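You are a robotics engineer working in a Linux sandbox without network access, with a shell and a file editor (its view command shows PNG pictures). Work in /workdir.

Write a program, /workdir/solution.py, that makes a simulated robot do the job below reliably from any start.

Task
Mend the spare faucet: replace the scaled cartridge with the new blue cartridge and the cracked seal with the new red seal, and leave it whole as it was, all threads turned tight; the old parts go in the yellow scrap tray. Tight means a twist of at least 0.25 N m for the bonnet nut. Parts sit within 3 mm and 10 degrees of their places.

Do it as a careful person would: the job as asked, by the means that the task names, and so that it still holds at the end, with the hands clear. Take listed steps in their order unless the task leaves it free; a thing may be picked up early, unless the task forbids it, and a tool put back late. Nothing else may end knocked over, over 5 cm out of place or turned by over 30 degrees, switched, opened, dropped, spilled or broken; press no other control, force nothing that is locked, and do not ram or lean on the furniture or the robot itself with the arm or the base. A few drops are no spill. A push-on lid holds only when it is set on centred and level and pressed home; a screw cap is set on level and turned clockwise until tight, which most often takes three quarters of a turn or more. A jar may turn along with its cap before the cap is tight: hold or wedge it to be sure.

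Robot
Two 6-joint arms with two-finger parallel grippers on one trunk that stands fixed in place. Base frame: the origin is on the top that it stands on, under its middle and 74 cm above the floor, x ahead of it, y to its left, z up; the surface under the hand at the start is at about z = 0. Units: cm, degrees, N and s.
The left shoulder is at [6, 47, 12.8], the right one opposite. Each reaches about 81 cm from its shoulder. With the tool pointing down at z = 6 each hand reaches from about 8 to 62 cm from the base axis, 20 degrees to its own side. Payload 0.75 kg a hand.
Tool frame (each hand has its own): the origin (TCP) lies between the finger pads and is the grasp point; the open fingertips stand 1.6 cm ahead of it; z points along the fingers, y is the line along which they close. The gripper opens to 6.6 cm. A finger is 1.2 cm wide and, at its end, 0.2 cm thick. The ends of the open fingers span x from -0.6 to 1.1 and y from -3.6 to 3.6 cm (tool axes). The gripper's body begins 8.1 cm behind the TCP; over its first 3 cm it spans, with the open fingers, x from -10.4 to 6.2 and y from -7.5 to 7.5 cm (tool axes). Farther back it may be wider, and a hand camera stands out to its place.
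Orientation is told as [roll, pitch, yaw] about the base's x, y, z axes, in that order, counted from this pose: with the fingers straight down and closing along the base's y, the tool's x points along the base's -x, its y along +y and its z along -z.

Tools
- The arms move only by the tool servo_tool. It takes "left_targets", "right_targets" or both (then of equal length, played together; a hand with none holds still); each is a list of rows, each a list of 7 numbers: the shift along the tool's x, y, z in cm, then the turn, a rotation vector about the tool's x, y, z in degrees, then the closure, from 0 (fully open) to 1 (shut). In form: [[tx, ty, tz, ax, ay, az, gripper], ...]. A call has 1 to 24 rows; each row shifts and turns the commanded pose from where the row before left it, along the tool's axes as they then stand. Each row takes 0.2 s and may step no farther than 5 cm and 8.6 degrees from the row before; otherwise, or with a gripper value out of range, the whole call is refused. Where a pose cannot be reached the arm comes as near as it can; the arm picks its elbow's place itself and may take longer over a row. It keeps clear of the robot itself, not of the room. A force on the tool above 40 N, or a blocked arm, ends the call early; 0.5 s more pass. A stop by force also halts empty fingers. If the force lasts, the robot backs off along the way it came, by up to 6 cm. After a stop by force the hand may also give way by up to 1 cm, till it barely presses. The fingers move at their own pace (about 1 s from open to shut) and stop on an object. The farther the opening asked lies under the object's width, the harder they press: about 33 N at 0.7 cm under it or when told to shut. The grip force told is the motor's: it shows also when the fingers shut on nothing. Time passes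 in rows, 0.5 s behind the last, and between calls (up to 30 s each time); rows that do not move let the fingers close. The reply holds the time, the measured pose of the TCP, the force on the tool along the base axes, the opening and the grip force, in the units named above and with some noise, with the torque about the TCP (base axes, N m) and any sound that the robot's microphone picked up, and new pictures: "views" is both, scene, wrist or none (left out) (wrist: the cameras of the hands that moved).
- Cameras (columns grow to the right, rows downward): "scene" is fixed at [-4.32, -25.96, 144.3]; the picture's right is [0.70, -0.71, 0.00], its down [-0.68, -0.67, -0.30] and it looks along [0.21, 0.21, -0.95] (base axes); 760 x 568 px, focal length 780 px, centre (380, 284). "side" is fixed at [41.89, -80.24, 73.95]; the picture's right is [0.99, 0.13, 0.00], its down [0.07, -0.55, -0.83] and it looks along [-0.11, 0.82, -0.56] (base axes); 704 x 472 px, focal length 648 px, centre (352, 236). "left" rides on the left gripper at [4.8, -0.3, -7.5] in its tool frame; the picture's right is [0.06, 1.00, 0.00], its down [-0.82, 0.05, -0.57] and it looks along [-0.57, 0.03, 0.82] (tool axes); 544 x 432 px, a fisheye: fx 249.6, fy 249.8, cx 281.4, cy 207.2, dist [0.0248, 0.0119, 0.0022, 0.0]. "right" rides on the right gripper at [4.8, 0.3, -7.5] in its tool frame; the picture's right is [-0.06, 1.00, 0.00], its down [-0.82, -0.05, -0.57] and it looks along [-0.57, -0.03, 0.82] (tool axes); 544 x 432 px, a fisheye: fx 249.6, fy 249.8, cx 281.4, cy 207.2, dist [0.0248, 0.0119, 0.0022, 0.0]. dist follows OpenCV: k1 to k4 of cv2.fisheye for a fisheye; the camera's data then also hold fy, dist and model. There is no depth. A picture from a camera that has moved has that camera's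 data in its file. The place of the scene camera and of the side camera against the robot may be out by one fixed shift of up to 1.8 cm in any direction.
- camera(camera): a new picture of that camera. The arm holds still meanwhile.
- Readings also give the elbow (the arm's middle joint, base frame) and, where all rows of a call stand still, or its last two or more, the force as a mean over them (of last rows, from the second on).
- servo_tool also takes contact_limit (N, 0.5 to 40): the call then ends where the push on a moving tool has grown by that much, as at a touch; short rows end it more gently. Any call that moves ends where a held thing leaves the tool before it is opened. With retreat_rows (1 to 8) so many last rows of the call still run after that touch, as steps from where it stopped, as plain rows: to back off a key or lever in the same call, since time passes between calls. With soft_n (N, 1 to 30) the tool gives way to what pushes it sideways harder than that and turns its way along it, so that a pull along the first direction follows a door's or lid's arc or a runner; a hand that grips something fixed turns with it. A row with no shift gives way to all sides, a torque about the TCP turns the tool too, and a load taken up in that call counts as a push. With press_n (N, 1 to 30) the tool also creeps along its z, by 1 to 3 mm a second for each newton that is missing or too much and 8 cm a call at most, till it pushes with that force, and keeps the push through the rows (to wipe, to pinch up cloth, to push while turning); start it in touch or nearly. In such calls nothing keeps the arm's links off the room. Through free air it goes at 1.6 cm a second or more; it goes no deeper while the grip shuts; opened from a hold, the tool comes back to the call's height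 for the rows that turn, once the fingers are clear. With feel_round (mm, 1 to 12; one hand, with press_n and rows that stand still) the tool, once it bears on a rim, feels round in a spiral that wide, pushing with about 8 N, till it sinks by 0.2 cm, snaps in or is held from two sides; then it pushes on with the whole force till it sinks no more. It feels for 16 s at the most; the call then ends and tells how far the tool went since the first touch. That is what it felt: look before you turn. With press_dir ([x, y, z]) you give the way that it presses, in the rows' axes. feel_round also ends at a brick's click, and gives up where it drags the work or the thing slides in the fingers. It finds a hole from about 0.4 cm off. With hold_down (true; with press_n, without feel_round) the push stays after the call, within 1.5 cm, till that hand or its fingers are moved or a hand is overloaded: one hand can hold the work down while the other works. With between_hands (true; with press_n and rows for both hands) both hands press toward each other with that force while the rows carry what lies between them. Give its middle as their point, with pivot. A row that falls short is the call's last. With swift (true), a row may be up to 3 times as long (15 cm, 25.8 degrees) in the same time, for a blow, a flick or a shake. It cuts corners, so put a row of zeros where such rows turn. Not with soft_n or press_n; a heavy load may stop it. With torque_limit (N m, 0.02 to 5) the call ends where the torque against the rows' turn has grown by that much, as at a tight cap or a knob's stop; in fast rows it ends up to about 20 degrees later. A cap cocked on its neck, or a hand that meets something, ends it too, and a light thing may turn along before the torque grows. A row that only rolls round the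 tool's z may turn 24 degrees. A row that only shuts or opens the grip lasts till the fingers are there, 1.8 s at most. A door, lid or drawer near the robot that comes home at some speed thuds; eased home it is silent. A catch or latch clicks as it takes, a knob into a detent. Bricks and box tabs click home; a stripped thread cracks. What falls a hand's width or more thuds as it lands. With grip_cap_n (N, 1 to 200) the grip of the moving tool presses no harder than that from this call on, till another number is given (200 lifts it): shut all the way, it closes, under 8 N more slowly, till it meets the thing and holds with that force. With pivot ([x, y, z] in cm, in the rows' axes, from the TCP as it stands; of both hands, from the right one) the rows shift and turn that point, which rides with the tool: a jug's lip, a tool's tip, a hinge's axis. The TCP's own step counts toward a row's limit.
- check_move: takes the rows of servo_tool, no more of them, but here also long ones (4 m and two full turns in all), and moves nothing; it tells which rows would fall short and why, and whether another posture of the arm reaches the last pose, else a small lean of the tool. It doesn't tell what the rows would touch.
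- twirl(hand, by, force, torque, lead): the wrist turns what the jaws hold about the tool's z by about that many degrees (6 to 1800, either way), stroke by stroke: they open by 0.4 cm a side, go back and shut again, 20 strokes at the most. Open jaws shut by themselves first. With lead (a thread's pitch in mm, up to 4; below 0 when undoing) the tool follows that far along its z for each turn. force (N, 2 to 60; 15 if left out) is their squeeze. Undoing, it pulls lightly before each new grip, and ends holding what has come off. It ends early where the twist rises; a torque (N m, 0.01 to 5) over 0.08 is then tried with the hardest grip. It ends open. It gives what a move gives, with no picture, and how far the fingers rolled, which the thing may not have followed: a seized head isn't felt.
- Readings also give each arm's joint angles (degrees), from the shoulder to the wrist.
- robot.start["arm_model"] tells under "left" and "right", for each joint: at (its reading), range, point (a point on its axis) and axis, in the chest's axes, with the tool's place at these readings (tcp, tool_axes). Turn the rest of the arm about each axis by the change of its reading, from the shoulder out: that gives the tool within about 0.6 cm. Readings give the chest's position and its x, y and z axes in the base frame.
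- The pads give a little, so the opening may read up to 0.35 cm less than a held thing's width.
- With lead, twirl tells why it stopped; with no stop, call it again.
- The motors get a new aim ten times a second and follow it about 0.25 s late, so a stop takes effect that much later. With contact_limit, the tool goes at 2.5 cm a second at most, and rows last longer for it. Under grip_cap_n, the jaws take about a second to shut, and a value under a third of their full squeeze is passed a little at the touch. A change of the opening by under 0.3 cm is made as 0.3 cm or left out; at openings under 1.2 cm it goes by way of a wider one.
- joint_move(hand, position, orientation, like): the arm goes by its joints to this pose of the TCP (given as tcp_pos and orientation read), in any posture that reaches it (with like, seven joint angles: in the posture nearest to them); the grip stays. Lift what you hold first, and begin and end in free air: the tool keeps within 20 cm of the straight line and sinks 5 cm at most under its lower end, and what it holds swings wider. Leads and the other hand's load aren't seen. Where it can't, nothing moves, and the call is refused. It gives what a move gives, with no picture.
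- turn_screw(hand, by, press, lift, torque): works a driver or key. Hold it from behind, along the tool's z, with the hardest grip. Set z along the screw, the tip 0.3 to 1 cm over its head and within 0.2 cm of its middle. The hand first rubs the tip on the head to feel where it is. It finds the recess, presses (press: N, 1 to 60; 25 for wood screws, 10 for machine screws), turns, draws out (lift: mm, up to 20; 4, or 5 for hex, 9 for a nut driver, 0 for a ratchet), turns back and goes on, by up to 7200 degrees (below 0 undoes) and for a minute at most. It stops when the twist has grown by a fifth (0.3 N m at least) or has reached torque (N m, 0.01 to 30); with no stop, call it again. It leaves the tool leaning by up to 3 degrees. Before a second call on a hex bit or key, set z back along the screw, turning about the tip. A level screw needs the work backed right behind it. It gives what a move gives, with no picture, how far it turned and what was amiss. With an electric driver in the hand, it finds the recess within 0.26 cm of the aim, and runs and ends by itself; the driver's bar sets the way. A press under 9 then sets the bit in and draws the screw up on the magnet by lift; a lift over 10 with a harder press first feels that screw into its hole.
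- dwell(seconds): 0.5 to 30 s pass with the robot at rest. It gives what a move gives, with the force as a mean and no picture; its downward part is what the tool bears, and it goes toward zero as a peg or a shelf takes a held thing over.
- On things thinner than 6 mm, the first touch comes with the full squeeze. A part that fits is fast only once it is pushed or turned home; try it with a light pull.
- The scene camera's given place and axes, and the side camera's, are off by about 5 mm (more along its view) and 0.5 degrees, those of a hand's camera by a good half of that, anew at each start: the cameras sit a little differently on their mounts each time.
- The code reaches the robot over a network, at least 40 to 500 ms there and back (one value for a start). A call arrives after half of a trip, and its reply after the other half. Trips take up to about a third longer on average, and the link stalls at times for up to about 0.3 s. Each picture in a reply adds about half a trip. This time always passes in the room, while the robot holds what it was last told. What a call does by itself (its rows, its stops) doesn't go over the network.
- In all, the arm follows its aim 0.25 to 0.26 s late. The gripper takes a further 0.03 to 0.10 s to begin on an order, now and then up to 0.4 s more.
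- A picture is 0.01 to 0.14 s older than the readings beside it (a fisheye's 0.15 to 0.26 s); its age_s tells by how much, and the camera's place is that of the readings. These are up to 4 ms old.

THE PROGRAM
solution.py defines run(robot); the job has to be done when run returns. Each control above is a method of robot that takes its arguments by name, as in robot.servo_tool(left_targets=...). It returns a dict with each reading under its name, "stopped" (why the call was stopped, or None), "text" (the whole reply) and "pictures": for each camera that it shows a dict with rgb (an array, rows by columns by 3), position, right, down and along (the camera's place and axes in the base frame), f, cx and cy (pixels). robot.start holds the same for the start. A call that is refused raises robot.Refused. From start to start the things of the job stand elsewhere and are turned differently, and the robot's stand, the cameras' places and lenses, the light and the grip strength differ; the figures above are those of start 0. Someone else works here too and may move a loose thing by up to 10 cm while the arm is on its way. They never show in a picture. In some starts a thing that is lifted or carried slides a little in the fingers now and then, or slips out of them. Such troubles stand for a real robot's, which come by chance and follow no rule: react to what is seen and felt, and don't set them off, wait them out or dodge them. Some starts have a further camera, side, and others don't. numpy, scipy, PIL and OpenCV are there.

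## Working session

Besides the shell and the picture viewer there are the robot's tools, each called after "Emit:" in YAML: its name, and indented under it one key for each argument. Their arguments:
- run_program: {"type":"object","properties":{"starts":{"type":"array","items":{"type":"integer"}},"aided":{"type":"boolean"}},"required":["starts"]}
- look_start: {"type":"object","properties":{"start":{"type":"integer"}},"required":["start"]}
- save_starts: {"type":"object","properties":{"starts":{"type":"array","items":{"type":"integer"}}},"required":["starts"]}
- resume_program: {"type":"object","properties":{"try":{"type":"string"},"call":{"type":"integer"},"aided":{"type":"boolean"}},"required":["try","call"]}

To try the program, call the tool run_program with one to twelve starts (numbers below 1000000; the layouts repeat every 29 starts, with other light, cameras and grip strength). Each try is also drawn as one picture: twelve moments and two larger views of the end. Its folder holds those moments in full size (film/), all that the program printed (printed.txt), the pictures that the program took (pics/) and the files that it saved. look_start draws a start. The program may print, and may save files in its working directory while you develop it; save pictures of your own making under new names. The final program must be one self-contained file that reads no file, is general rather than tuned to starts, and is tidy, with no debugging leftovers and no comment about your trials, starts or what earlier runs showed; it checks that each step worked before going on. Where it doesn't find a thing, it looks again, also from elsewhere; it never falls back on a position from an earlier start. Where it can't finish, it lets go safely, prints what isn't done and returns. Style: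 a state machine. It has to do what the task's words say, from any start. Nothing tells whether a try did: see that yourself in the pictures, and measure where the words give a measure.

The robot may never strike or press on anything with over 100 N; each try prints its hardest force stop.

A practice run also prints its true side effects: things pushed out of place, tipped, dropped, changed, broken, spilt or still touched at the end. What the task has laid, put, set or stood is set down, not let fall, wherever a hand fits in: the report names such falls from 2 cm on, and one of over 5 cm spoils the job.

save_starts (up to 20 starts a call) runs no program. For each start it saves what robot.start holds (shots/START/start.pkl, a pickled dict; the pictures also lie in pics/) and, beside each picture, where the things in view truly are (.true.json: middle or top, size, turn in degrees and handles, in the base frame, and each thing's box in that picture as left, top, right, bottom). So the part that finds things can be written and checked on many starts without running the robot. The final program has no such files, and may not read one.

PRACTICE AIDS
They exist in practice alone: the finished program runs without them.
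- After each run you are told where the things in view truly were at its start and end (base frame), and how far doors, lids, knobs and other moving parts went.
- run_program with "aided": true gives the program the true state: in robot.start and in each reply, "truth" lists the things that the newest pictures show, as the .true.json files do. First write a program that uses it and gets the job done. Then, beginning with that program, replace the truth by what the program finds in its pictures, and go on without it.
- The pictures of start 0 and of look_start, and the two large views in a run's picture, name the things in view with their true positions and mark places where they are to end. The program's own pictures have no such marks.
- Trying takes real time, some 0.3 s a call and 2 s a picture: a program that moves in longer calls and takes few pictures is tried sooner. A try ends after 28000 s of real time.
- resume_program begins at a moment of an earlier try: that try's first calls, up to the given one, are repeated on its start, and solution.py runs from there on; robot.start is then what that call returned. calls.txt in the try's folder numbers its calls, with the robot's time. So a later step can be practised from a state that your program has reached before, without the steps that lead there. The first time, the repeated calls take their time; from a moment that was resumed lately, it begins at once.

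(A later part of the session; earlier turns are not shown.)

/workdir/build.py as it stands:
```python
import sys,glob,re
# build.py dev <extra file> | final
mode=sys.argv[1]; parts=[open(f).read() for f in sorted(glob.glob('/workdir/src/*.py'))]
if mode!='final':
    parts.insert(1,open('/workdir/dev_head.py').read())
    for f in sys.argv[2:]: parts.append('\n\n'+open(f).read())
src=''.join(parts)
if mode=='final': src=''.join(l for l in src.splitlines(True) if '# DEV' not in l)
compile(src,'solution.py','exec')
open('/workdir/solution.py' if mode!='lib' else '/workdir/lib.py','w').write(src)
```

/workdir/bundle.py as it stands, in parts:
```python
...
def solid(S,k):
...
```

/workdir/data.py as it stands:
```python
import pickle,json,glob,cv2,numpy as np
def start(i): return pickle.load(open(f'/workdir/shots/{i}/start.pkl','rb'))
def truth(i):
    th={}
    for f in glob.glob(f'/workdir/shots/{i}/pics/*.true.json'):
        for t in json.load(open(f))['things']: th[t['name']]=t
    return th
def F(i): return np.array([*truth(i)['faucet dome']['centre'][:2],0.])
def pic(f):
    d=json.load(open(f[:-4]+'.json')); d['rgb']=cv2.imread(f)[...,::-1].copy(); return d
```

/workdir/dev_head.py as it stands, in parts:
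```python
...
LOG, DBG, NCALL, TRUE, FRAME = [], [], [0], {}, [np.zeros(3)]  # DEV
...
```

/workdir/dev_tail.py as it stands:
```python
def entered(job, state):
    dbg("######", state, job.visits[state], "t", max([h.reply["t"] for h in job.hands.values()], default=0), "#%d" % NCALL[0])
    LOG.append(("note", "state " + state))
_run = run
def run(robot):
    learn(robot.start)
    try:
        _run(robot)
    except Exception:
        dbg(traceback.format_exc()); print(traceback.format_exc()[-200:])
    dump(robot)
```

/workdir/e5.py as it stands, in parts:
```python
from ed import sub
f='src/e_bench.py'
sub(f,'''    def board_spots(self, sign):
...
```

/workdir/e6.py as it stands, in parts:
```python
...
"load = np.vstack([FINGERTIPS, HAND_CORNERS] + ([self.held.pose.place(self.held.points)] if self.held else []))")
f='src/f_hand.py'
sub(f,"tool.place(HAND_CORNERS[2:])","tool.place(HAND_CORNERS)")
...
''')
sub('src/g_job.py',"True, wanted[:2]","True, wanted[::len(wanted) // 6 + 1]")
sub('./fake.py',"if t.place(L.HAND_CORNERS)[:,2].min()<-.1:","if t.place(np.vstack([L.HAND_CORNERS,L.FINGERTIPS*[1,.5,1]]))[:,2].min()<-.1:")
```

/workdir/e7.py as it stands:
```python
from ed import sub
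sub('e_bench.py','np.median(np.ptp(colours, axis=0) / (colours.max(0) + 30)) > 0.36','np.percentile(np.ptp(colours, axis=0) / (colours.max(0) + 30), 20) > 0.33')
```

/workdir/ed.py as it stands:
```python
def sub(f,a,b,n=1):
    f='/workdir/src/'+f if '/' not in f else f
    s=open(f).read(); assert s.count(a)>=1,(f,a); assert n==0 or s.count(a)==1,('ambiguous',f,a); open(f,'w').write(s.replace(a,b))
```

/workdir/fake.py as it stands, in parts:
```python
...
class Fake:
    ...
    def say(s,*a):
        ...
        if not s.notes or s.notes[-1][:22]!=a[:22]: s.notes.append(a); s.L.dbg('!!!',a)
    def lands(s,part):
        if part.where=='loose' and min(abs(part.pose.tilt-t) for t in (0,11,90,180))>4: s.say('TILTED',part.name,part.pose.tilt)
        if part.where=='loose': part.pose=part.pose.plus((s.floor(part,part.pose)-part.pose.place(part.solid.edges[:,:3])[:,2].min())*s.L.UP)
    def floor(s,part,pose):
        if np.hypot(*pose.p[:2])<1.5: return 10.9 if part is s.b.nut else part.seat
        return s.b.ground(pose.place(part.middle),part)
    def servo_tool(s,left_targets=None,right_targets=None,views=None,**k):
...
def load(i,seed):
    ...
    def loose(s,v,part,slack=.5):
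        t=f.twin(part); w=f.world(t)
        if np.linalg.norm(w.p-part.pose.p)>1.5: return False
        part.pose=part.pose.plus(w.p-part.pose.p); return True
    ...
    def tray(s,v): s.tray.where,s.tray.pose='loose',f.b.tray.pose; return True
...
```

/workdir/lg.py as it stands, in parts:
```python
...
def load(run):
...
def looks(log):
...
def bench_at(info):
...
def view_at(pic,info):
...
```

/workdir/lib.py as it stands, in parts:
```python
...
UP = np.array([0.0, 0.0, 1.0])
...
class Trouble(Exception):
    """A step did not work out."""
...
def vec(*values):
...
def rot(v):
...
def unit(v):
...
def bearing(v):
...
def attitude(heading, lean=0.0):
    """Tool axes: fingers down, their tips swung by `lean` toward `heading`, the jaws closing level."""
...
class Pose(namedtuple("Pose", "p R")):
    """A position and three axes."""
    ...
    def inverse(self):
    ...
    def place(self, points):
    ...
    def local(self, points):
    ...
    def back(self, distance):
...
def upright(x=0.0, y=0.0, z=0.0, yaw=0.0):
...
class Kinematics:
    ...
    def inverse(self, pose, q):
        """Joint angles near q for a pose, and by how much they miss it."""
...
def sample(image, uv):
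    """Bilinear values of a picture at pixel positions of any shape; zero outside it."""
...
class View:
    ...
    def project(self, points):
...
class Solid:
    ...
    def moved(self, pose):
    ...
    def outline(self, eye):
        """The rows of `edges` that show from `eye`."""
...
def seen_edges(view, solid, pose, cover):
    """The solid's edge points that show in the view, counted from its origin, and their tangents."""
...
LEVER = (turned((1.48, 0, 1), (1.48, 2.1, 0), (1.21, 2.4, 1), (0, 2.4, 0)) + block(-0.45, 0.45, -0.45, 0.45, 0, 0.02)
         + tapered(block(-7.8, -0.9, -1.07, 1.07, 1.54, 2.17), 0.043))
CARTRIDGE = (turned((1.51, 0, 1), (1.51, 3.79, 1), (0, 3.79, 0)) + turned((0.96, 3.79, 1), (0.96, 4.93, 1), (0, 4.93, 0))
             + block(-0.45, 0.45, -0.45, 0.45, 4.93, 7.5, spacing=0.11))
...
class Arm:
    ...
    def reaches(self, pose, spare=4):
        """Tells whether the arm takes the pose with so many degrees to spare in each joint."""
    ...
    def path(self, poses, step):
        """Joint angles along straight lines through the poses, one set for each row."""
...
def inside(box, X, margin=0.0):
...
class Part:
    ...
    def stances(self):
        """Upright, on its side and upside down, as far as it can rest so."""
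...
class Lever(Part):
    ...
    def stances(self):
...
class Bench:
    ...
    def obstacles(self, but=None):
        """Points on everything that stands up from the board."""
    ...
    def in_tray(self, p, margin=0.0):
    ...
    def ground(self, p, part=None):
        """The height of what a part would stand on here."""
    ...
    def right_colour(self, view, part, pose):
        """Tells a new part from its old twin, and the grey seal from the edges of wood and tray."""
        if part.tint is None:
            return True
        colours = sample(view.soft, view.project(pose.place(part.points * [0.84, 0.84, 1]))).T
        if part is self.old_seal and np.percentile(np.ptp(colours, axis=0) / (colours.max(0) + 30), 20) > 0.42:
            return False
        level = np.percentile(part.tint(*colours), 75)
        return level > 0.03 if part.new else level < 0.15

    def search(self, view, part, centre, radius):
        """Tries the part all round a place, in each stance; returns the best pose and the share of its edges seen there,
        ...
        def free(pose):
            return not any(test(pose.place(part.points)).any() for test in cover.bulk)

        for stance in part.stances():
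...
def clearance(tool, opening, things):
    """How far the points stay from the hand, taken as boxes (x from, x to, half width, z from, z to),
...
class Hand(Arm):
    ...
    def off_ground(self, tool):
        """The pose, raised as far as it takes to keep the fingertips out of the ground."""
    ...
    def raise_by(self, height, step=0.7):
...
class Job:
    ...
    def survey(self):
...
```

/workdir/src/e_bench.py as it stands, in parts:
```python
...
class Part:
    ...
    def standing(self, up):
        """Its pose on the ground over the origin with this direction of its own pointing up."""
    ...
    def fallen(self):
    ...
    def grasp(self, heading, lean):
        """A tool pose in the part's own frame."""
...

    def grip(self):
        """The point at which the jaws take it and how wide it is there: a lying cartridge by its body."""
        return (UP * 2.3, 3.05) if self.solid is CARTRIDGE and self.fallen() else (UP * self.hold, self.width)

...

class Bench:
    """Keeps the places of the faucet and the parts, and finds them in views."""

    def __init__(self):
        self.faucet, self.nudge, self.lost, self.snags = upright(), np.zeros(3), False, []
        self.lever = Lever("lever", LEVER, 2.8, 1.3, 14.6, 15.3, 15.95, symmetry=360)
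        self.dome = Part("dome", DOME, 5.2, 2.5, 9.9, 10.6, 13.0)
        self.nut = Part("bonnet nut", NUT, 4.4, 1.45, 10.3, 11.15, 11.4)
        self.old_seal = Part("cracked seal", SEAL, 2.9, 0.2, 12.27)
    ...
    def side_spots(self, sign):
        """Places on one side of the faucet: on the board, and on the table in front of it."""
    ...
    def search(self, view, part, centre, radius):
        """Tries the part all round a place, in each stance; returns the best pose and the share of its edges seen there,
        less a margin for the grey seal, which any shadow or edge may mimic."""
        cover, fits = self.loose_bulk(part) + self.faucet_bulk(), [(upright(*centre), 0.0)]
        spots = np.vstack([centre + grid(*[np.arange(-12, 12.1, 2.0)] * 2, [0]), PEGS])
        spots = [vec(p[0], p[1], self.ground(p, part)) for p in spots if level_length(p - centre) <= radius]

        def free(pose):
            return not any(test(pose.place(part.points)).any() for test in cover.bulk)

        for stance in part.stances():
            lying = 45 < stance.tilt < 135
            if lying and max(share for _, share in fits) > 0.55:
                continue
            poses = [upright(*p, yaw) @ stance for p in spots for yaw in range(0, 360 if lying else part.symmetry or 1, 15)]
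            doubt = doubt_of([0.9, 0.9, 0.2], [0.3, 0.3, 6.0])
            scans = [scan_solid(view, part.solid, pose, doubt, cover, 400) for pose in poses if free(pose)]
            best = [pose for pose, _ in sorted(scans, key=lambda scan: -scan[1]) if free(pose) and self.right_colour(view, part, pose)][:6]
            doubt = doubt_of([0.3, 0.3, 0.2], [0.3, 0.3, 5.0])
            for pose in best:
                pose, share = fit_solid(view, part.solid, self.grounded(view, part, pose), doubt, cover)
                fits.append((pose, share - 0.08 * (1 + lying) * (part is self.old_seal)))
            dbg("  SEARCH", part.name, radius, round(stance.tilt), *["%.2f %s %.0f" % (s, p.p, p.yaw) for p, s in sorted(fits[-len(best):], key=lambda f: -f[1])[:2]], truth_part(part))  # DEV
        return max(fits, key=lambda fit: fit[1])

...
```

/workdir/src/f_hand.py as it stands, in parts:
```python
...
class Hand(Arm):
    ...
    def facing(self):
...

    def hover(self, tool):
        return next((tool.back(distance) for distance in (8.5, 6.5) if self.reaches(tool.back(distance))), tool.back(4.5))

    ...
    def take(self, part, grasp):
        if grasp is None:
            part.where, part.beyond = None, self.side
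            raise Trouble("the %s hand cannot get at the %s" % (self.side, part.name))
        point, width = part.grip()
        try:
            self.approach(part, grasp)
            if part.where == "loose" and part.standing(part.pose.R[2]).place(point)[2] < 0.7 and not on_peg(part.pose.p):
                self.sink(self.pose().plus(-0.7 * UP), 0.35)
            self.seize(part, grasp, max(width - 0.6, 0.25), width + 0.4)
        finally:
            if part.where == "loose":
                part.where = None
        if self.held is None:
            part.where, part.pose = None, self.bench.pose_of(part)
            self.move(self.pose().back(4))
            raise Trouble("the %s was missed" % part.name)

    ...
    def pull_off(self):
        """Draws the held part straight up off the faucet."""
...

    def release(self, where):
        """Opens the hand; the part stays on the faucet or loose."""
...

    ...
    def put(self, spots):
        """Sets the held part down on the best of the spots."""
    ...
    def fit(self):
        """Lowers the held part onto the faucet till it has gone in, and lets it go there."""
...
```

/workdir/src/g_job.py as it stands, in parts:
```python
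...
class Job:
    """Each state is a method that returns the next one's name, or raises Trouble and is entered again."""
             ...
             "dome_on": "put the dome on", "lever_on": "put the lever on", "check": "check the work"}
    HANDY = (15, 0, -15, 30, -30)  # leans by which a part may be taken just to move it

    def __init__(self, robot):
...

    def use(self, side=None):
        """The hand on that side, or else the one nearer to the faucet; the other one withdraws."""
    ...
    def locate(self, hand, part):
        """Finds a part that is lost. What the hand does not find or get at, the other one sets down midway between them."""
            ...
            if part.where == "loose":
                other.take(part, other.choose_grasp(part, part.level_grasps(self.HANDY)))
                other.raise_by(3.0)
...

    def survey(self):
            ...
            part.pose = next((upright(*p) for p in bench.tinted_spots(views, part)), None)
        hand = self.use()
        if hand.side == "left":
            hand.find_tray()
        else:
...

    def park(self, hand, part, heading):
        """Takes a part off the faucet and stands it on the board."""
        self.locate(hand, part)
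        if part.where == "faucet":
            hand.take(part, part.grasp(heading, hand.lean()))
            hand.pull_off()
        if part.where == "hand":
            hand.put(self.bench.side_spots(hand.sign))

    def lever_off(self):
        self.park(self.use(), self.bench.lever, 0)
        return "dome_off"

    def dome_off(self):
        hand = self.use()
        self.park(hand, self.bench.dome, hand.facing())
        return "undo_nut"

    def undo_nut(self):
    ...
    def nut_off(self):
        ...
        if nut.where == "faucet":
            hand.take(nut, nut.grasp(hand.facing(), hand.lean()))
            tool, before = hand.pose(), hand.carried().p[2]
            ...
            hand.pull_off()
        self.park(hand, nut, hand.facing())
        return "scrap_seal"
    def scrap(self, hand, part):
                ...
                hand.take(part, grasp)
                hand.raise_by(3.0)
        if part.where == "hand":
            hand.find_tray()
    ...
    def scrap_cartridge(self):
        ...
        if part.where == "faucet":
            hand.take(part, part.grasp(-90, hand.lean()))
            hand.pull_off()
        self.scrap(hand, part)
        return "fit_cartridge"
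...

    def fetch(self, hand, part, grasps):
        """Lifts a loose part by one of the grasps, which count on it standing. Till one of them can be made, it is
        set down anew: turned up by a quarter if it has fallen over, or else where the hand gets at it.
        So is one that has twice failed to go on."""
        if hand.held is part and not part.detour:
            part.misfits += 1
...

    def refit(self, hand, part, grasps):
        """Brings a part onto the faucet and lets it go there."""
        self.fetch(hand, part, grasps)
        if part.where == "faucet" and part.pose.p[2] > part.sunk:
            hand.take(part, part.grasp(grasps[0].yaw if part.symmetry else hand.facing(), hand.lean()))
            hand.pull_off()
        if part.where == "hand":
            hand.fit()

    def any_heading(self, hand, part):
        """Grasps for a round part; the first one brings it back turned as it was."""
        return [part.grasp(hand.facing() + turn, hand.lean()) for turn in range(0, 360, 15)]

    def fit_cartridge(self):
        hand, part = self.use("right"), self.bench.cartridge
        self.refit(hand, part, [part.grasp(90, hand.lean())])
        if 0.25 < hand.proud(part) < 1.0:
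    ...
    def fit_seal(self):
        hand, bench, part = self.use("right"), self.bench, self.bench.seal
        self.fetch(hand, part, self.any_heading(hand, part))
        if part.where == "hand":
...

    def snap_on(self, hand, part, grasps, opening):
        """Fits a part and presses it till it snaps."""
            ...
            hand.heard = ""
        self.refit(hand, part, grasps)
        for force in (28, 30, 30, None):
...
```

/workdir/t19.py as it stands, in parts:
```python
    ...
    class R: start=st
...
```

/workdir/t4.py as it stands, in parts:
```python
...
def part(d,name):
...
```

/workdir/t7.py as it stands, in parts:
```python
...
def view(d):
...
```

```bash
cd /workdir && cat > /tmp/e.py <<'EOF'
from ed import sub
sub('e_bench.py','''            return not any(test(pose.place(part.points)).any() for test in cover.bulk)
''','''            points = pose.place(part.points)
            astride = np.any(self.in_tray(points, 0.4)) and not np.all(self.in_tray(points, -0.8))
            return not astride and not any(test(points).any() for test in cover.bulk)
''')
sub('e_bench.py','''        """Tells a new part from its old twin, and the grey seal from the edges of wood and tray."""
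        if part.tint is None:
            return True
        colours = sample(view.soft, view.project(pose.place(part.points * [0.84, 0.84, 1]))).T
        if part is self.old_seal and np.percentile(np.ptp(colours, axis=0) / (colours.max(0) + 30), 20) > 0.42:
            return False
''','''        """Tells a new part from its old twin, and the grey parts from the edges of wood and tray."""
        colours = sample(view.soft, view.project(pose.place(part.points * [0.84, 0.84, 1]))).T
        if part in (self.old_seal, self.lever) and np.percentile(np.ptp(colours, axis=0) / (colours.max(0) + 30), 20) > 0.42:
            return False
        if part.tint is None:
            return True
''')
EOF
PYTHONPATH=. python3 /tmp/e.py; python3 build.py lib; cat > t24.py <<'EOF'
import lg, lib, numpy as np, time
start,log=lg.load('011_start4')
k=0
for state,side,pic,info in lg.looks(log):
    if info['n']<14: continue
    b=lg.bench_at(info); v=lg.view_at(pic,info); t0=time.time()
    print('look',info['n'],v.pose.p)
    pose,share=b.search(v,b.lever,lib.vec(-4,10.9,0),12)
    print(' ->',share,pose.p,pose.tilt,lib.bearing(pose.R[:,0]),'%.1fs'%(time.time()-t0)); k+=1
    if k>5: break
EOF
OMP_NUM_THREADS=1 python3 t24.py
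cat > t28.py <<'EOF'
import lg, lib, numpy as np, sys, glob
from lib import *
for f in sorted(glob.glob('runs/01[46]_start*/log.pkl')):
    start,log=lg.load(f.split('/')[1]); out=[]
    for state,side,pic,info in lg.looks(log):
        b=lg.bench_at(info); p=b.lever
        if state not in('lever_off','lever_on') or p.where!='loose': continue
        v=lg.view_at(pic,info)
        colours = sample(v.soft, v.project(p.pose.place(p.points * [0.84, 0.84, 1]))).T
        out.append(np.percentile(np.ptp(colours, axis=0) / (colours.max(0) + 30), 20))
    print(f,np.array(out))
EOF
OMP_NUM_THREADS=1 python3 t28.py
```

```text
look 16 [-8.69 16.93 19.65]
  SEARCH lever 12 11 0.32 [ 0.42 10.73  1.27] -191 0.20 [ 1.91 13.52  1.13] -211 
  SEARCH lever 12 178 0.58 [ 0.8  10.6   3.21] -13 0.57 [ 0.8  10.6   3.22] -12 
 -> 0.581952691078186 [ 0.8  10.6   3.21] 178.01306436370078 167.4441331055268 13.5s
look 18 [-3.55 20.34 29.74]
  SEARCH lever 12 11 0.41 [ 8.47 -0.03  1.12] 90 0.36 [6.18 6.01 1.16] 4 
  SEARCH lever 12 178 0.49 [ 0.68 10.52  3.28] -13 0.49 [ 0.68 10.52  3.27] -12 
  SEARCH lever 12 90 0.36 [-12.61   4.98   1.48] -177 0.36 [-12.62   4.61   1.43] -182 
  SEARCH lever 12 90 0.45 [9.53 0.02 2.3 ] 2 0.38 [-7.71  6.41  5.16] -9 
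 -> 0.4908769726753235 [ 0.68 10.52  3.28] 178.29786894634944 167.45607103592872 27.8s
look 20 [ 4.32 13.6  19.65]
  SEARCH lever 12 11 0.34 [ 0.34 10.63  1.07] -192 0.33 [ 0.35 10.65  1.08] -192 
  SEARCH lever 12 178 0.48 [ 0.63 10.44  3.17] -12 0.47 [ 0.63 10.43  3.17] -12 
  SEARCH lever 12 90 0.50 [ 1.27 12.45  2.34] -90 0.23 [-6.11 17.25  2.34] -148 
  SEARCH lever 12 90 0.66 [ 0.67 16.16  2.34] -268 0.65 [-1.4  16.28  2.35] -267 
 -> 0.6587218642234802 [ 0.67 16.16  2.34] 89.77603336957549 179.46413199616188 24.1s
look 22 [-11.4   17.49  30.27]
  SEARCH lever 12 11 0.46 [ 0.56 10.8   1.18] -192 0.45 [ 0.58 10.77  1.13] -192 
  SEARCH lever 12 178 0.70 [ 0.73 10.67  3.31] -12 0.70 [ 0.74 10.66  3.3 ] -12 
 -> 0.7003442049026489 [ 0.73 10.67  3.31] 178.180160768613 167.88661864130341 10.3s
look 24 [-12.63   7.19  19.47]
  SEARCH lever 12 11 0.32 [-10.66  10.55   1.17] 89 0.27 [-11.32   8.6    1.12] -266 
  SEARCH lever 12 178 0.58 [ 0.76 10.67  3.28] -11 0.56 [ 0.77 10.65  3.28] -11 
 -> 0.5765302181243896 [ 0.76 10.67  3.28] 178.4600875684165 168.8788464330968 8.9s
look 26 [-7.4  24.63 30.31]
  SEARCH lever 12 11 0.33 [ 0.68 10.97  1.22] -193 0.32 [ 0.7  10.93  1.19] -193 
  SEARCH lever 12 178 0.57 [ 0.71 10.55  3.3 ] -12 0.57 [ 0.71 10.55  3.31] -12 
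 -> 0.5663658976554871 [ 0.71 10.55  3.3 ] 178.36482052943788 168.2379506056969 10.3s
runs/014_start32/log.pkl [0.08 0.01 0.1 ]
runs/014_start36/log.pkl [0.22 0.03 0.22]
runs/014_start39/log.pkl [0.15 0.02 0.16]
runs/014_start41/log.pkl [0.29]
runs/014_start43/log.pkl [0.2  0.18 0.2 ]
runs/014_start48/log.pkl [0.19 0.13 0.2 ]
runs/014_start50/log.pkl [0.2  0.19 0.2 ]
runs/014_start53/log.pkl [0.23 0.22 0.23 0.24 0.01 0.24]
runs/014_start56/log.pkl [0.15 0.03 0.2 ]
runs/016_start205/log.pkl [0.16 0.16 0.17]
runs/016_start207/log.pkl [0.26 0.14 0.27]
runs/016_start211/log.pkl [0.16 0.12 0.21]
runs/016_start215/log.pkl [0.24 0.09 0.26]
runs/016_start216/log.pkl [0.14 0.13 0.14]
runs/016_start219/log.pkl [0.12 0.01 0.21]
```

```bash
cd /workdir && cat > /tmp/e.py <<'EOF'
from ed import sub
sub('e_bench.py','''                fits.append((pose, share - 0.08 * (1 + lying) * (part is self.old_seal)))
''','''                shown = len(seen_edges(view, part.solid, pose, cover)[0]) / len(part.solid.outline(pose.local(view.pose.p)))
                fits.append((pose, share * min(shown / 0.6, 1) - 0.08 * (1 + lying) * (part is self.old_seal)))
''')
sub('e_bench.py','''        less a margin for the grey seal, which any shadow or edge may mimic."""''','''        lessened where little of it is in view, and for the grey seal, which any shadow or edge may mimic."""''')
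sub('g_job.py','''            hand.raise_by(3.0)
        raise Trouble("the %s cannot be got''','''            hand.raise_by(9.0 if fallen and part.solid is LEVER else 3.0, step=1.0)
        raise Trouble("the %s cannot be got''')
EOF
PYTHONPATH=. python3 /tmp/e.py; python3 build.py lib; OMP_NUM_THREADS=1 python3 t24.py | grep -A5 "look 20"
python3 - <<'EOF'
import sys; sys.path.insert(0,'/workdir')
from ed import sub
sub('/workdir/fake.py','''    def lands(s,part):
''','''    def lands(s,part):
        L=s.L
        if part is s.b.lever and part.where=='loose' and part.pose.R[2,0]<-.4:
            up=part.pose.R[2]; rest=part.RESTS[(part.RESTS@(up*[0,1,1])).argmax()]; ax=np.cross(part.pose.R@rest,L.UP); a=np.arccos(up@rest)
            s.say('topples',up.round(2)); part.pose=L.Pose(part.pose.p,L.rot(L.unit(ax)*a)@part.pose.R)
''')
sub('/workdir/fake.py','''        if np.linalg.norm(w.p-part.pose.p)>1.5: return False''','''        if np.linalg.norm(w.p-part.pose.p)>1.5 or abs(w.tilt-part.pose.tilt)>25: return False''')
EOF
python3 build.py dev dev_tail.py; OMP_NUM_THREADS=1 python3 fake.py 0:1011 0:1012 0:1013 2:1011 2:1012 4:1011 4:1013 13:1011 13:1012 12:1011 12:1012 7:1011 7:1013 2>&1 | cut -c1-420
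```

```text
look 20 [ 4.32 13.6  19.65]
  SEARCH lever 12 11 0.34 [ 0.34 10.63  1.07] -192 0.33 [ 0.35 10.65  1.08] -192 
  SEARCH lever 12 178 0.48 [ 0.63 10.44  3.17] -12 0.47 [ 0.63 10.43  3.17] -12 
  SEARCH lever 12 90 0.50 [ 1.27 12.45  2.34] -90 0.22 [ 1.35 11.4   2.38] 42 
  SEARCH lever 12 90 0.39 [ 0.67 16.16  2.34] -268 0.21 [-1.4  16.28  2.35] -267 
 -> 0.5045375227928162 [ 1.27 12.45  2.34] 90.0507769768449 179.37789221308492 24.5s
@@ 0:1011 t 457 calls 247 pics 91 cpu 6 | -8,18h-41 10,10h-94 9,20h-24 6,24h-20 -2,-26h-251 | the lever on: the left hand cannot get at the lever / put the lever on: the right hand cannot get at the lever / put the lever on: the left hand cannot get at the lever / put the lever on: the right hand cannot get at the lever / put the lever on: the left hand cannot get at the lever / Not done: put the lever on; check the 
@@ 0:1012 t 461 calls 261 pics 97 cpu 5 | -2,20h-2 -7,25h-28 9,20h-24 6,24h-20 -9,24h54 | take the lever off: the lever slipped from the hand / OK | ['SLIP lever [-7. 16.  2.] 90', 'topples [-0.71 -0.    0.71]']
@@ 0:1013 t 450 calls 238 pics 87 cpu 5 | -8,25h-28 10,10h-94 9,20h-24 6,24h-20 | the lever on: the left hand cannot get at the lever / put the lever on: the right hand cannot get at the lever / put the lever on: the left hand cannot get at the lever / put the lever on: the right hand cannot get at the lever / put the lever on: the left hand cannot get at the lever / Not done: put the lever on; check the work | ['SLI
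@@ 2:1011 t 443 calls 236 pics 86 cpu 6 | -8,-18h48 4,-25h26 8,20h-11 6,24h-39 | he lever on: the right hand cannot get at the lever / put the lever on: the left hand cannot get at the lever / put the lever on: the right hand cannot get at the lever / put the lever on: the left hand cannot get at the lever / put the lever on: the right hand cannot get at the lever / Not done: put the lever on; check the work | ['SLIP
@@ 2:1012 t 444 calls 236 pics 86 cpu 5 | 12,-25h22 -7,-13h54 8,20h-11 6,24h-39 | he lever on: the right hand cannot get at the lever / put the lever on: the left hand cannot get at the lever / put the lever on: the right hand cannot get at the lever / put the lever on: the left hand cannot get at the lever / put the lever on: the right hand cannot get at the lever / Not done: put the lever on; check the work | ['SLI
@@ 4:1011 t 485 calls 260 pics 95 cpu 6 | -8,18h-48 -8,25h-68 9,20h-30 6,24h-27 6,-25h-232 -9,-25h53 | the lever on: the left hand cannot get at the lever / put the lever on: the right hand cannot get at the lever / put the lever on: the left hand cannot get at the lever / put the lever on: the right hand cannot get at the lever / put the lever on: the left hand cannot get at the lever / Not done: put the lever on; c
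@@ 4:1013 t 489 calls 262 pics 97 cpu 6 | -8,25h-38 -0,25h0 9,20h-30 6,24h-27 6,-25h-232 -9,-25h53 | the lever on: the left hand cannot get at the lever / put the lever on: the right hand cannot get at the lever / put the lever on: the left hand cannot get at the lever / put the lever on: the right hand cannot get at the lever / put the lever on: the left hand cannot get at the lever / Not done: put the lever on; che
@@ 13:1011 t 463 calls 248 pics 91 cpu 6 | -4,-14h49 2,-25h28 8,20h-11 6,24h-39 -9,-26h-262 | he lever on: the right hand cannot get at the lever / put the lever on: the left hand cannot get at the lever / put the lever on: the right hand cannot get at the lever / put the lever on: the left hand cannot get at the lever / put the lever on: the right hand cannot get at the lever / Not done: put the lever on; check the 
@@ 13:1012 t 461 calls 261 pics 95 cpu 6 | 12,-25h22 -2,-16h44 8,20h-11 6,24h-39 0,-26h84 | take the lever off: the lever slipped from the hand / OK | ['SLIP lever [ 10. -11.   2.] 90', 'topples [-0.71  0.    0.71]', 'hand hits body [ -0.4 -22.6   9. ]', 'hand hits body [ -0.9 -21.1   9.6]']
@@ 12:1011 t 459 calls 247 pics 91 cpu 6 | -8,18h-49 -8,25h-65 9,21h33 6,17h-34 1,-26h-249 | the lever on: the left hand cannot get at the lever / put the lever on: the right hand cannot get at the lever / put the lever on: the left hand cannot get at the lever / put the lever on: the right hand cannot get at the lever / put the lever on: the left hand cannot get at the lever / Not done: put the lever on; check the w
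@@ 12:1012 t 439 calls 235 pics 86 cpu 5 | -2,20h-8 -7,25h-35 9,21h33 6,17h-34 | the lever on: the left hand cannot get at the lever / put the lever on: the right hand cannot get at the lever / put the lever on: the left hand cannot get at the lever / put the lever on: the right hand cannot get at the lever / put the lever on: the left hand cannot get at the lever / Not done: put the lever on; check the work | ['SLIP
@@ 7:1011 t 465 calls 248 pics 91 cpu 6 | -8,18h-48 -8,25h-68 9,20h-30 6,24h-27 -8,-26h-249 | the lever on: the left hand cannot get at the lever / put the lever on: the right hand cannot get at the lever / put the lever on: the left hand cannot get at the lever / put the lever on: the right hand cannot get at the lever / put the lever on: the left hand cannot get at the lever / Not done: put the lever on; check the 
@@ 7:1013 t 454 calls 239 pics 87 cpu 5 | -8,25h-38 -0,25h0 9,20h-30 6,24h-27 | the lever on: the left hand cannot get at the lever / put the lever on: the right hand cannot get at the lever / put the lever on: the left hand cannot get at the lever / put the lever on: the right hand cannot get at the lever / put the lever on: the left hand cannot get at the lever / Not done: put the lever on; check the work | ['SLIP 
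```

```bash
cd /workdir && cat > t29.py <<'EOF'
import fake, numpy as np, io, sys
from collections import Counter
def setup(i):
    L,f=fake.load(i,None); L.DBG[:]=[io.StringIO()]
    job=L.Job(f); job.visits['survey']=1; job.survey(); return L,f,job
def main(i):
    L,f,job=setup(i); hand=job.use(); b=job.bench; p=b.lever; rng=np.random.RandomState(i); out=[]
    b.tray.where,b.tray.pose='loose',f.b.tray.pose
    for n in range(40):
        st=1+n%3
        p.where=None; things=b.obstacles()
        while True:
            q=np.array([rng.uniform(-12,13),hand.sign*rng.uniform(9,26),0]); pose=L.upright(q[0],q[1],b.ground(q),rng.uniform(0,360))@p.stances()[st]
            if np.linalg.norm(pose.place(p.points)[:,None,:2]-things[:,:2],axis=-1).min()>.7 and not L.inside(L.SLAB,pose.place(p.points),0).any(): break
        p.where,p.pose='loose',pose; things=b.obstacles(p); h=L.bearing(pose.R[:,0]); row=[]
        for x,op in ((-6.3,4.36),(-6.3,3.0 if st==1 else 2.1),(0,4.36)):
            for turn in (0,180):
                for lean in (45,30,15,0,-15,-30):
                    R=L.attitude(h+turn,lean); t=hand.off_ground(L.Pose(pose.place(L.vec(x,0,1.85 if x else 1.2))-R@p.pad,R))
                    row.append((L.clearance(t,op,things)>.1, all(hand.reaches(t.back(u)) for u in (0,5))))
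        out.append(row)
    return np.array(out)
from multiprocessing import Pool
r=np.concatenate(Pool(2).map(main,[0,2,4,12,13,7])).reshape(-1,3,12,2)
np.set_printoptions(precision=2,suppress=True,linewidth=200)
print('room\n',r[...,0].mean(0)); print('reach\n',r[...,1].mean(0)); ok=r.all(-1); print('both\n',ok.mean(0)); print('any',ok.any(2).mean(0),'any end/hub',ok[:,1:].any((1,2)).mean())
print('over end',ok[:,:,[0,1,2,10,11]].any(2).mean(0),'with 0',ok[:,:,[0,1,2,3,9,10,11]].any(2).mean(0))
EOF
OMP_NUM_THREADS=1 python3 t29.py
```

```text
room
 [[0.45 0.55 0.64 0.68 0.65 0.53 0.49 0.69 0.69 0.64 0.56 0.51]
 [0.51 0.61 0.69 0.75 0.7  0.55 0.54 0.73 0.75 0.7  0.61 0.57]
 [0.54 0.64 0.71 0.69 0.54 0.44 0.37 0.53 0.69 0.75 0.67 0.57]]
reach
 [[0.5  0.69 0.86 0.95 0.97 0.97 0.7  0.82 0.88 0.93 0.85 0.7 ]
 [0.5  0.69 0.86 0.95 0.97 0.97 0.7  0.82 0.88 0.93 0.85 0.7 ]
 [0.65 0.85 0.94 0.96 0.96 0.87 0.57 0.72 0.83 0.9  0.94 0.87]]
both
 [[0.21 0.4  0.56 0.65 0.62 0.5  0.32 0.53 0.57 0.57 0.47 0.34]
 [0.25 0.45 0.61 0.71 0.67 0.53 0.35 0.57 0.63 0.62 0.51 0.39]
 [0.35 0.55 0.67 0.66 0.52 0.37 0.21 0.4  0.58 0.66 0.62 0.49]]
any [0.78 0.84 0.81] any end/hub 0.925
over end [0.59 0.65 0.74] with 0 [0.69 0.77 0.79]
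```

```bash
cd /workdir && cat > /tmp/e.py <<'EOF'
from ed import sub
s=open('src/e_bench.py').read()
a=s.index('    def grip(self):\n        """The point'); b=s.index('class Bench:')
s=s[:a]+'''    def grip(self, grasp=upright()):
        """The point at which the jaws take it and how wide it is there: a lying cartridge by its body."""
        return (UP * 2.3, 3.05) if self.solid is CARTRIDGE and self.fallen() else (UP * self.hold, self.width)

    def headings(self):
        """The tool's headings that suit the loose part as it rests now."""
        if 45 < self.pose.tilt < 135:
            return bearing(self.pose.R[:, 2]) + vec(0, 180)
        return self.pose.yaw + np.arange(0, 360, self.symmetry or 15)

    def level_grasp(self, point, heading, lean):
        R = attitude(heading, lean)
        return self.pose.inverse() @ Pose(self.pose.place(point) - R @ self.pad, R)

    def level_grasps(self, leans=(15, 0, -15, 30, -30)):
        """Grasps with level jaws by which it may be moved."""
        return [self.level_grasp(self.grip()[0], heading, lean) for lean in leans for heading in self.headings()]

    def righting_grasps(self):
        """The grasps from which a quarter turn about the jaws' line brings a fallen part nearer to upright."""
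        return [grasp for grasp in self.level_grasps((52, -38)) if grasp.R[2, 2] < 0 or self.pose.tilt > 135]


class Lever(Part):
    """It rests on its hub and on the end of its handle. A fallen one is taken by that end and reared up aslant,
    so that it topples a quarter turn nearer to upright when it is let go."""
    RESTS = unit(vec([0.19, 0, 1], [0.03, 0, -1], [0.09, 1, 0], [0.09, -1, 0]))
    END = vec(-6.3, 0, 1.85)

    def stance(self, up):
        by_end = self.pose.inverse().p[0] < self.END[0] / 2
        return self.standing(unit(np.abs(self.pose.R[1]) - [1, 0, 0]) if by_end else self.RESTS[(self.RESTS @ up).argmax()])

    def stances(self):
        return [self.standing(up) for up in self.RESTS]

    def grip(self, grasp=upright()):
        on_side = 45 < self.pose.tilt < 135
        if grasp.p[0] < self.END[0] / 2:
            return self.END, 0.7 if on_side else 1.6
        return UP * self.hold, 2.5 if on_side else self.width

    def headings(self):
        return bearing(self.pose.R[:, 0]) + vec(0, 180)

    def righting_grasps(self):
        ahead, back = self.headings()
        return [self.level_grasp(self.END, *way) for lean in (30, 15, 0) for way in ((ahead, lean), (back, -lean))]


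'''+s[b:]
open('src/e_bench.py','w').write(s)
sub('f_hand.py','point, width = part.grip()','point, width = part.grip(grasp)')
sub('g_job.py','''    HANDY = (15, 0, -15, 30, -30)  # leans by which a part may be taken just to move it
''','')
sub('g_job.py','level_grasps(self.HANDY)','level_grasps()',0)
sub('g_job.py','''    def park(self, hand, part, heading):
        """Takes a part off the faucet and stands it on the board."""
        self.locate(hand, part)
        if part.where == "faucet":
            hand.take(part, part.grasp(heading, hand.lean()))
            hand.pull_off()
        if part.where == "hand":
            hand.put(self.bench.side_spots(hand.sign))

    def lever_off(self):
        self.park(self.use(), self.bench.lever, 0)
        return "dome_off"

    def dome_off(self):
        hand = self.use()
        self.park(hand, self.bench.dome, hand.facing())
        return "undo_nut"
''','''    def park(self, hand, part):
        """Takes a part off the faucet, or up from where it has fallen, and stands it on the board."""
        self.locate(hand, part)
        if part.where == "faucet":
            hand.take_off(part)
        if part.fallen() and part.misfits == 0:
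            self.fetch(hand, part)
        if part.where == "hand":
            hand.put(self.bench.side_spots(hand.sign))

    def lever_off(self):
        self.park(self.use(), self.bench.lever)
        return "dome_off"

    def dome_off(self):
        self.park(self.use(), self.bench.dome)
        return "undo_nut"
'''.replace(' and part.misfits == 0',''))
sub('g_job.py','hand.take(nut, nut.grasp(hand.facing(), hand.lean()))','hand.take(nut, hand.working_grasps(nut)[0])')
sub('g_job.py','self.park(hand, nut, hand.facing())','self.park(hand, nut)')
sub('g_job.py','''            hand.take(part, part.grasp(-90, hand.lean()))
            hand.pull_off()
''','''            hand.take_off(part)
''')
sub('g_job.py','''    def fetch(self, hand, part, grasps):
        """Lifts a loose part by one of the grasps, which count on it standing. Till one of them can be made, it is
        set down anew: turned up by a quarter if it has fallen over, or else where the hand gets at it.
        So is one that has twice failed to go on."""
''','''    def fetch(self, hand, part):
        """Lifts a loose part by a working grasp. Till one can be made, it is set down anew: turned up by a quarter
        if it has fallen over, or else where the hand gets at it. So is one that has twice failed to go on."""
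        grasps = hand.working_grasps(part)
''')
sub('g_job.py','''    def refit(self, hand, part, grasps):
        """Brings a part onto the faucet and lets it go there."""
        self.fetch(hand, part, grasps)
        if part.where == "faucet" and part.pose.p[2] > part.sunk:
            hand.take(part, part.grasp(grasps[0].yaw if part.symmetry else hand.facing(), hand.lean()))
            hand.pull_off()
        if part.where == "hand":
            hand.fit()

    def any_heading(self, hand, part):
        """Grasps for a round part; the first one brings it back turned as it was."""
        return [part.grasp(hand.facing() + turn, hand.lean()) for turn in range(0, 360, 15)]

''','''    def refit(self, hand, part):
        """Brings a part onto the faucet and lets it go there."""
        self.fetch(hand, part)
        if part.where == "faucet" and part.pose.p[2] > part.sunk:
            hand.take_off(part)
        if part.where == "hand":
            hand.fit()

''')
sub('g_job.py','self.refit(hand, part, [part.grasp(90, hand.lean())])','self.refit(hand, part)')
sub('g_job.py','self.fetch(hand, part, self.any_heading(hand, part))','self.fetch(hand, part)')
sub('g_job.py','''        hand = self.use()
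        self.refit(hand, self.bench.nut, self.any_heading(hand, self.bench.nut))
''','''        self.refit(self.use(), self.bench.nut)
''')
sub('g_job.py','def snap_on(self, hand, part, grasps, opening):','def snap_on(self, hand, part, opening):')
sub('g_job.py','self.refit(hand, part, grasps)','self.refit(hand, part)')
sub('g_job.py','''        hand = self.use()
        self.snap_on(hand, self.bench.dome, self.any_heading(hand, self.bench.dome), 2.9)
''','''        self.snap_on(self.use(), self.bench.dome, 2.9)
''')
sub('g_job.py','''        hand = self.use()
        self.snap_on(hand, self.bench.lever, [self.bench.lever.grasp(0, hand.lean())], 1.3)
''','''        self.snap_on(self.use(), self.bench.lever, 1.3)
''')
sub('f_hand.py','''    def hover(self, tool):''','''    def working_grasps(self, part):
        """The grasps by which a part goes on or off the faucet. The first one leaves a round part turned as it was."""
        headings = {LEVER: [0], CARTRIDGE: [-90 * self.sign]}.get(part.solid, self.facing() + np.arange(0, 360, 15))
        return [part.grasp(heading, self.lean()) for heading in headings]

    def hover(self, tool):''')
sub('f_hand.py','''    def release(self, where):''','''    def take_off(self, part):
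        self.take(part, self.working_grasps(part)[0])
        self.pull_off()

    def release(self, where):''')
sub('g_job.py','''            hand.raise_by(9.0 if fallen and part.solid is LEVER else 3.0, step=1.0)''','''            hand.raise_by(9.0 if fallen and part.solid is LEVER else 3.0)''')
EOF
PYTHONPATH=. python3 /tmp/e.py; python3 build.py dev dev_tail.py; OMP_NUM_THREADS=1 python3 fake.py 0 2 4 $(for s in 0 2 4 13 12 7; do for k in 1 2 3; do echo $s:101$k; done; done) 2>&1 | cut -d'|' -f1,3- | cut -c1-520
```

```text
@@ 0 t 464 calls 263 pics 95 cpu 5 | OK | 
@@ 2 t 444 calls 250 pics 87 cpu 5 | OK | ['load hits new seal [ -7.5 -25.4   4.1]', 'load hits bonnet nut [ -4.  -24.    3.9]']
@@ 4 t 487 calls 276 pics 99 cpu 6 | OK | 
@@ 0:1011 t 57 calls 20 pics 11 cpu 1 | ver / take the lever off: the right hand cannot get at the lever / Not done: take the lever off; take the dome off; undo the bonnet nut; take the nut off; scrap the cracked seal; scrap the scaled cartridge; fit the new cartridge; fit the new seal; put the nut on; tighten the nut; put the dome on; put the lever on; check the work | ['SLIP lever [-4. 11.  3.] 178']
@@ 0:1012 t 485 calls 273 pics 102 cpu 5 | take the lever off: the lever slipped from the hand / OK | ['SLIP lever [-7. 16.  2.] 90', 'topples [-0.71  0.    0.71]']
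@@ 0:1013 t 48 calls 24 pics 11 cpu 3 |  down / while letting go: there is no room to set the lever down / Not done: take the lever off; take the dome off; undo the bonnet nut; take the nut off; scrap the cracked seal; scrap the scaled cartridge; fit the new cartridge; fit the new seal; put the nut on; tighten the nut; put the dome on; put the lever on; check the work | ['SLIP lever [-4. 15.  2.] 90']
@@ 2:1011 t 139 calls 82 pics 35 cpu 2 |  the lever was missed / take the lever off: the lever was missed / Not done: take the lever off; take the dome off; undo the bonnet nut; take the nut off; scrap the cracked seal; scrap the scaled cartridge; fit the new cartridge; fit the new seal; put the nut on; tighten the nut; put the dome on; put the lever on; check the work | ['SLIP lever [  9. -16.   3.] 178', 'topples [-0.71  0.71  0.  ]', 'hand hits new seal [ -4.4 -20.6   2.6]']
@@ 2:1012 t 553 calls 302 pics 111 cpu 8 | take the lever off: the lever slipped from the hand / OK | ['SLIP lever [15. -5.  2.] 90', 'topples [-0.71  0.    0.71]', 'load hits new seal [ -7.5 -25.4   4.1]', 'load hits bonnet nut [ -4.  -24.    3.9]']
@@ 2:1013 t 531 calls 290 pics 106 cpu 7 | take the lever off: the lever slipped from the hand / OK | ['SLIP lever [ -3. -16.   2.] 90', 'topples [-0.71 -0.    0.71]', 'load hits new seal [ -7.5 -25.4   4.1]', 'load hits bonnet nut [ -4.  -24.    3.9]']
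@@ 4:1011 t 63 calls 21 pics 11 cpu 1 | ver / take the lever off: the right hand cannot get at the lever / Not done: take the lever off; take the dome off; undo the bonnet nut; take the nut off; scrap the cracked seal; scrap the scaled cartridge; fit the new cartridge; fit the new seal; put the nut on; tighten the nut; put the dome on; put the lever on; check the work | ['SLIP lever [-4. 11.  3.] 178']
@@ 4:1012 t 532 calls 299 pics 112 cpu 8 | take the lever off: the lever slipped from the hand / OK | ['SLIP lever [-7. 16.  2.] 90', 'topples [-0.71  0.    0.71]']
@@ 4:1013 t 52 calls 25 pics 11 cpu 4 |  down / while letting go: there is no room to set the lever down / Not done: take the lever off; take the dome off; undo the bonnet nut; take the nut off; scrap the cracked seal; scrap the scaled cartridge; fit the new cartridge; fit the new seal; put the nut on; tighten the nut; put the dome on; put the lever on; check the work | ['SLIP lever [-4. 15.  2.] 90']
@@ 13:1011 t 141 calls 81 pics 35 cpu 3 |  the lever was missed / take the lever off: the lever was missed / Not done: take the lever off; take the dome off; undo the bonnet nut; take the nut off; scrap the cracked seal; scrap the scaled cartridge; fit the new cartridge; fit the new seal; put the nut on; tighten the nut; put the dome on; put the lever on; check the work | ['SLIP lever [  9. -16.   3.] 178', 'topples [-0.71  0.71  0.  ]', 'hand hits body [ -4.  -23.5   8. ]', 'hand hits body [ -4.4 -22.    8.6]', 'h
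@@ 13:1012 t 482 calls 273 pics 100 cpu 6 | take the lever off: the lever slipped from the hand / OK | ['SLIP lever [ 10. -11.   2.] 90', 'topples [-0.71  0.    0.71]', 'hand hits body [ -0.1 -22.4   8.7]', 'hand hits body [ -0.5 -20.8   9.2]', 'hand hits body [ -0.3 -21.8  10.8]']
@@ 13:1013 t 513 calls 286 pics 106 cpu 7 | take the lever off: the lever slipped from the hand / OK | ['SLIP lever [ -3. -15.   2.] 90', 'topples [-0.71 -0.    0.71]', 'hand hits new seal [ -7.9 -23.8   3.3]']
@@ 12:1011 t 57 calls 20 pics 11 cpu 1 | ver / take the lever off: the right hand cannot get at the lever / Not done: take the lever off; take the dome off; undo the bonnet nut; take the nut off; scrap the cracked seal; scrap the scaled cartridge; fit the new cartridge; fit the new seal; put the nut on; tighten the nut; put the dome on; put the lever on; check the work | ['SLIP lever [-4. 11.  3.] 178']
@@ 12:1012 t 46 calls 24 pics 11 cpu 4 |  down / while letting go: there is no room to set the lever down / Not done: take the lever off; take the dome off; undo the bonnet nut; take the nut off; scrap the cracked seal; scrap the scaled cartridge; fit the new cartridge; fit the new seal; put the nut on; tighten the nut; put the dome on; put the lever on; check the work | ['SLIP lever [-6. 15.  2.] 90']
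@@ 12:1013 t 48 calls 24 pics 11 cpu 4 |  down / while letting go: there is no room to set the lever down / Not done: take the lever off; take the dome off; undo the bonnet nut; take the nut off; scrap the cracked seal; scrap the scaled cartridge; fit the new cartridge; fit the new seal; put the nut on; tighten the nut; put the dome on; put the lever on; check the work | ['SLIP lever [-4. 15.  2.] 90', 'hand hits body [-9.6 12.7  2.6]']
@@ 7:1011 t 63 calls 21 pics 11 cpu 1 | ver / take the lever off: the right hand cannot get at the lever / Not done: take the lever off; take the dome off; undo the bonnet nut; take the nut off; scrap the cracked seal; scrap the scaled cartridge; fit the new cartridge; fit the new seal; put the nut on; tighten the nut; put the dome on; put the lever on; check the work | ['SLIP lever [-4. 11.  3.] 178']
@@ 7:1012 t 481 calls 273 pics 101 cpu 6 | take the lever off: the lever slipped from the hand / OK | ['SLIP lever [-7. 16.  2.] 90', 'topples [-0.71  0.    0.71]']
@@ 7:1013 t 51 calls 25 pics 11 cpu 4 |  down / while letting go: there is no room to set the lever down / Not done: take the lever off; take the dome off; undo the bonnet nut; take the nut off; scrap the cracked seal; scrap the scaled cartridge; fit the new cartridge; fit the new seal; put the nut on; tighten the nut; put the dome on; put the lever on; check the work | ['SLIP lever [-4. 15.  2.] 90']
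```

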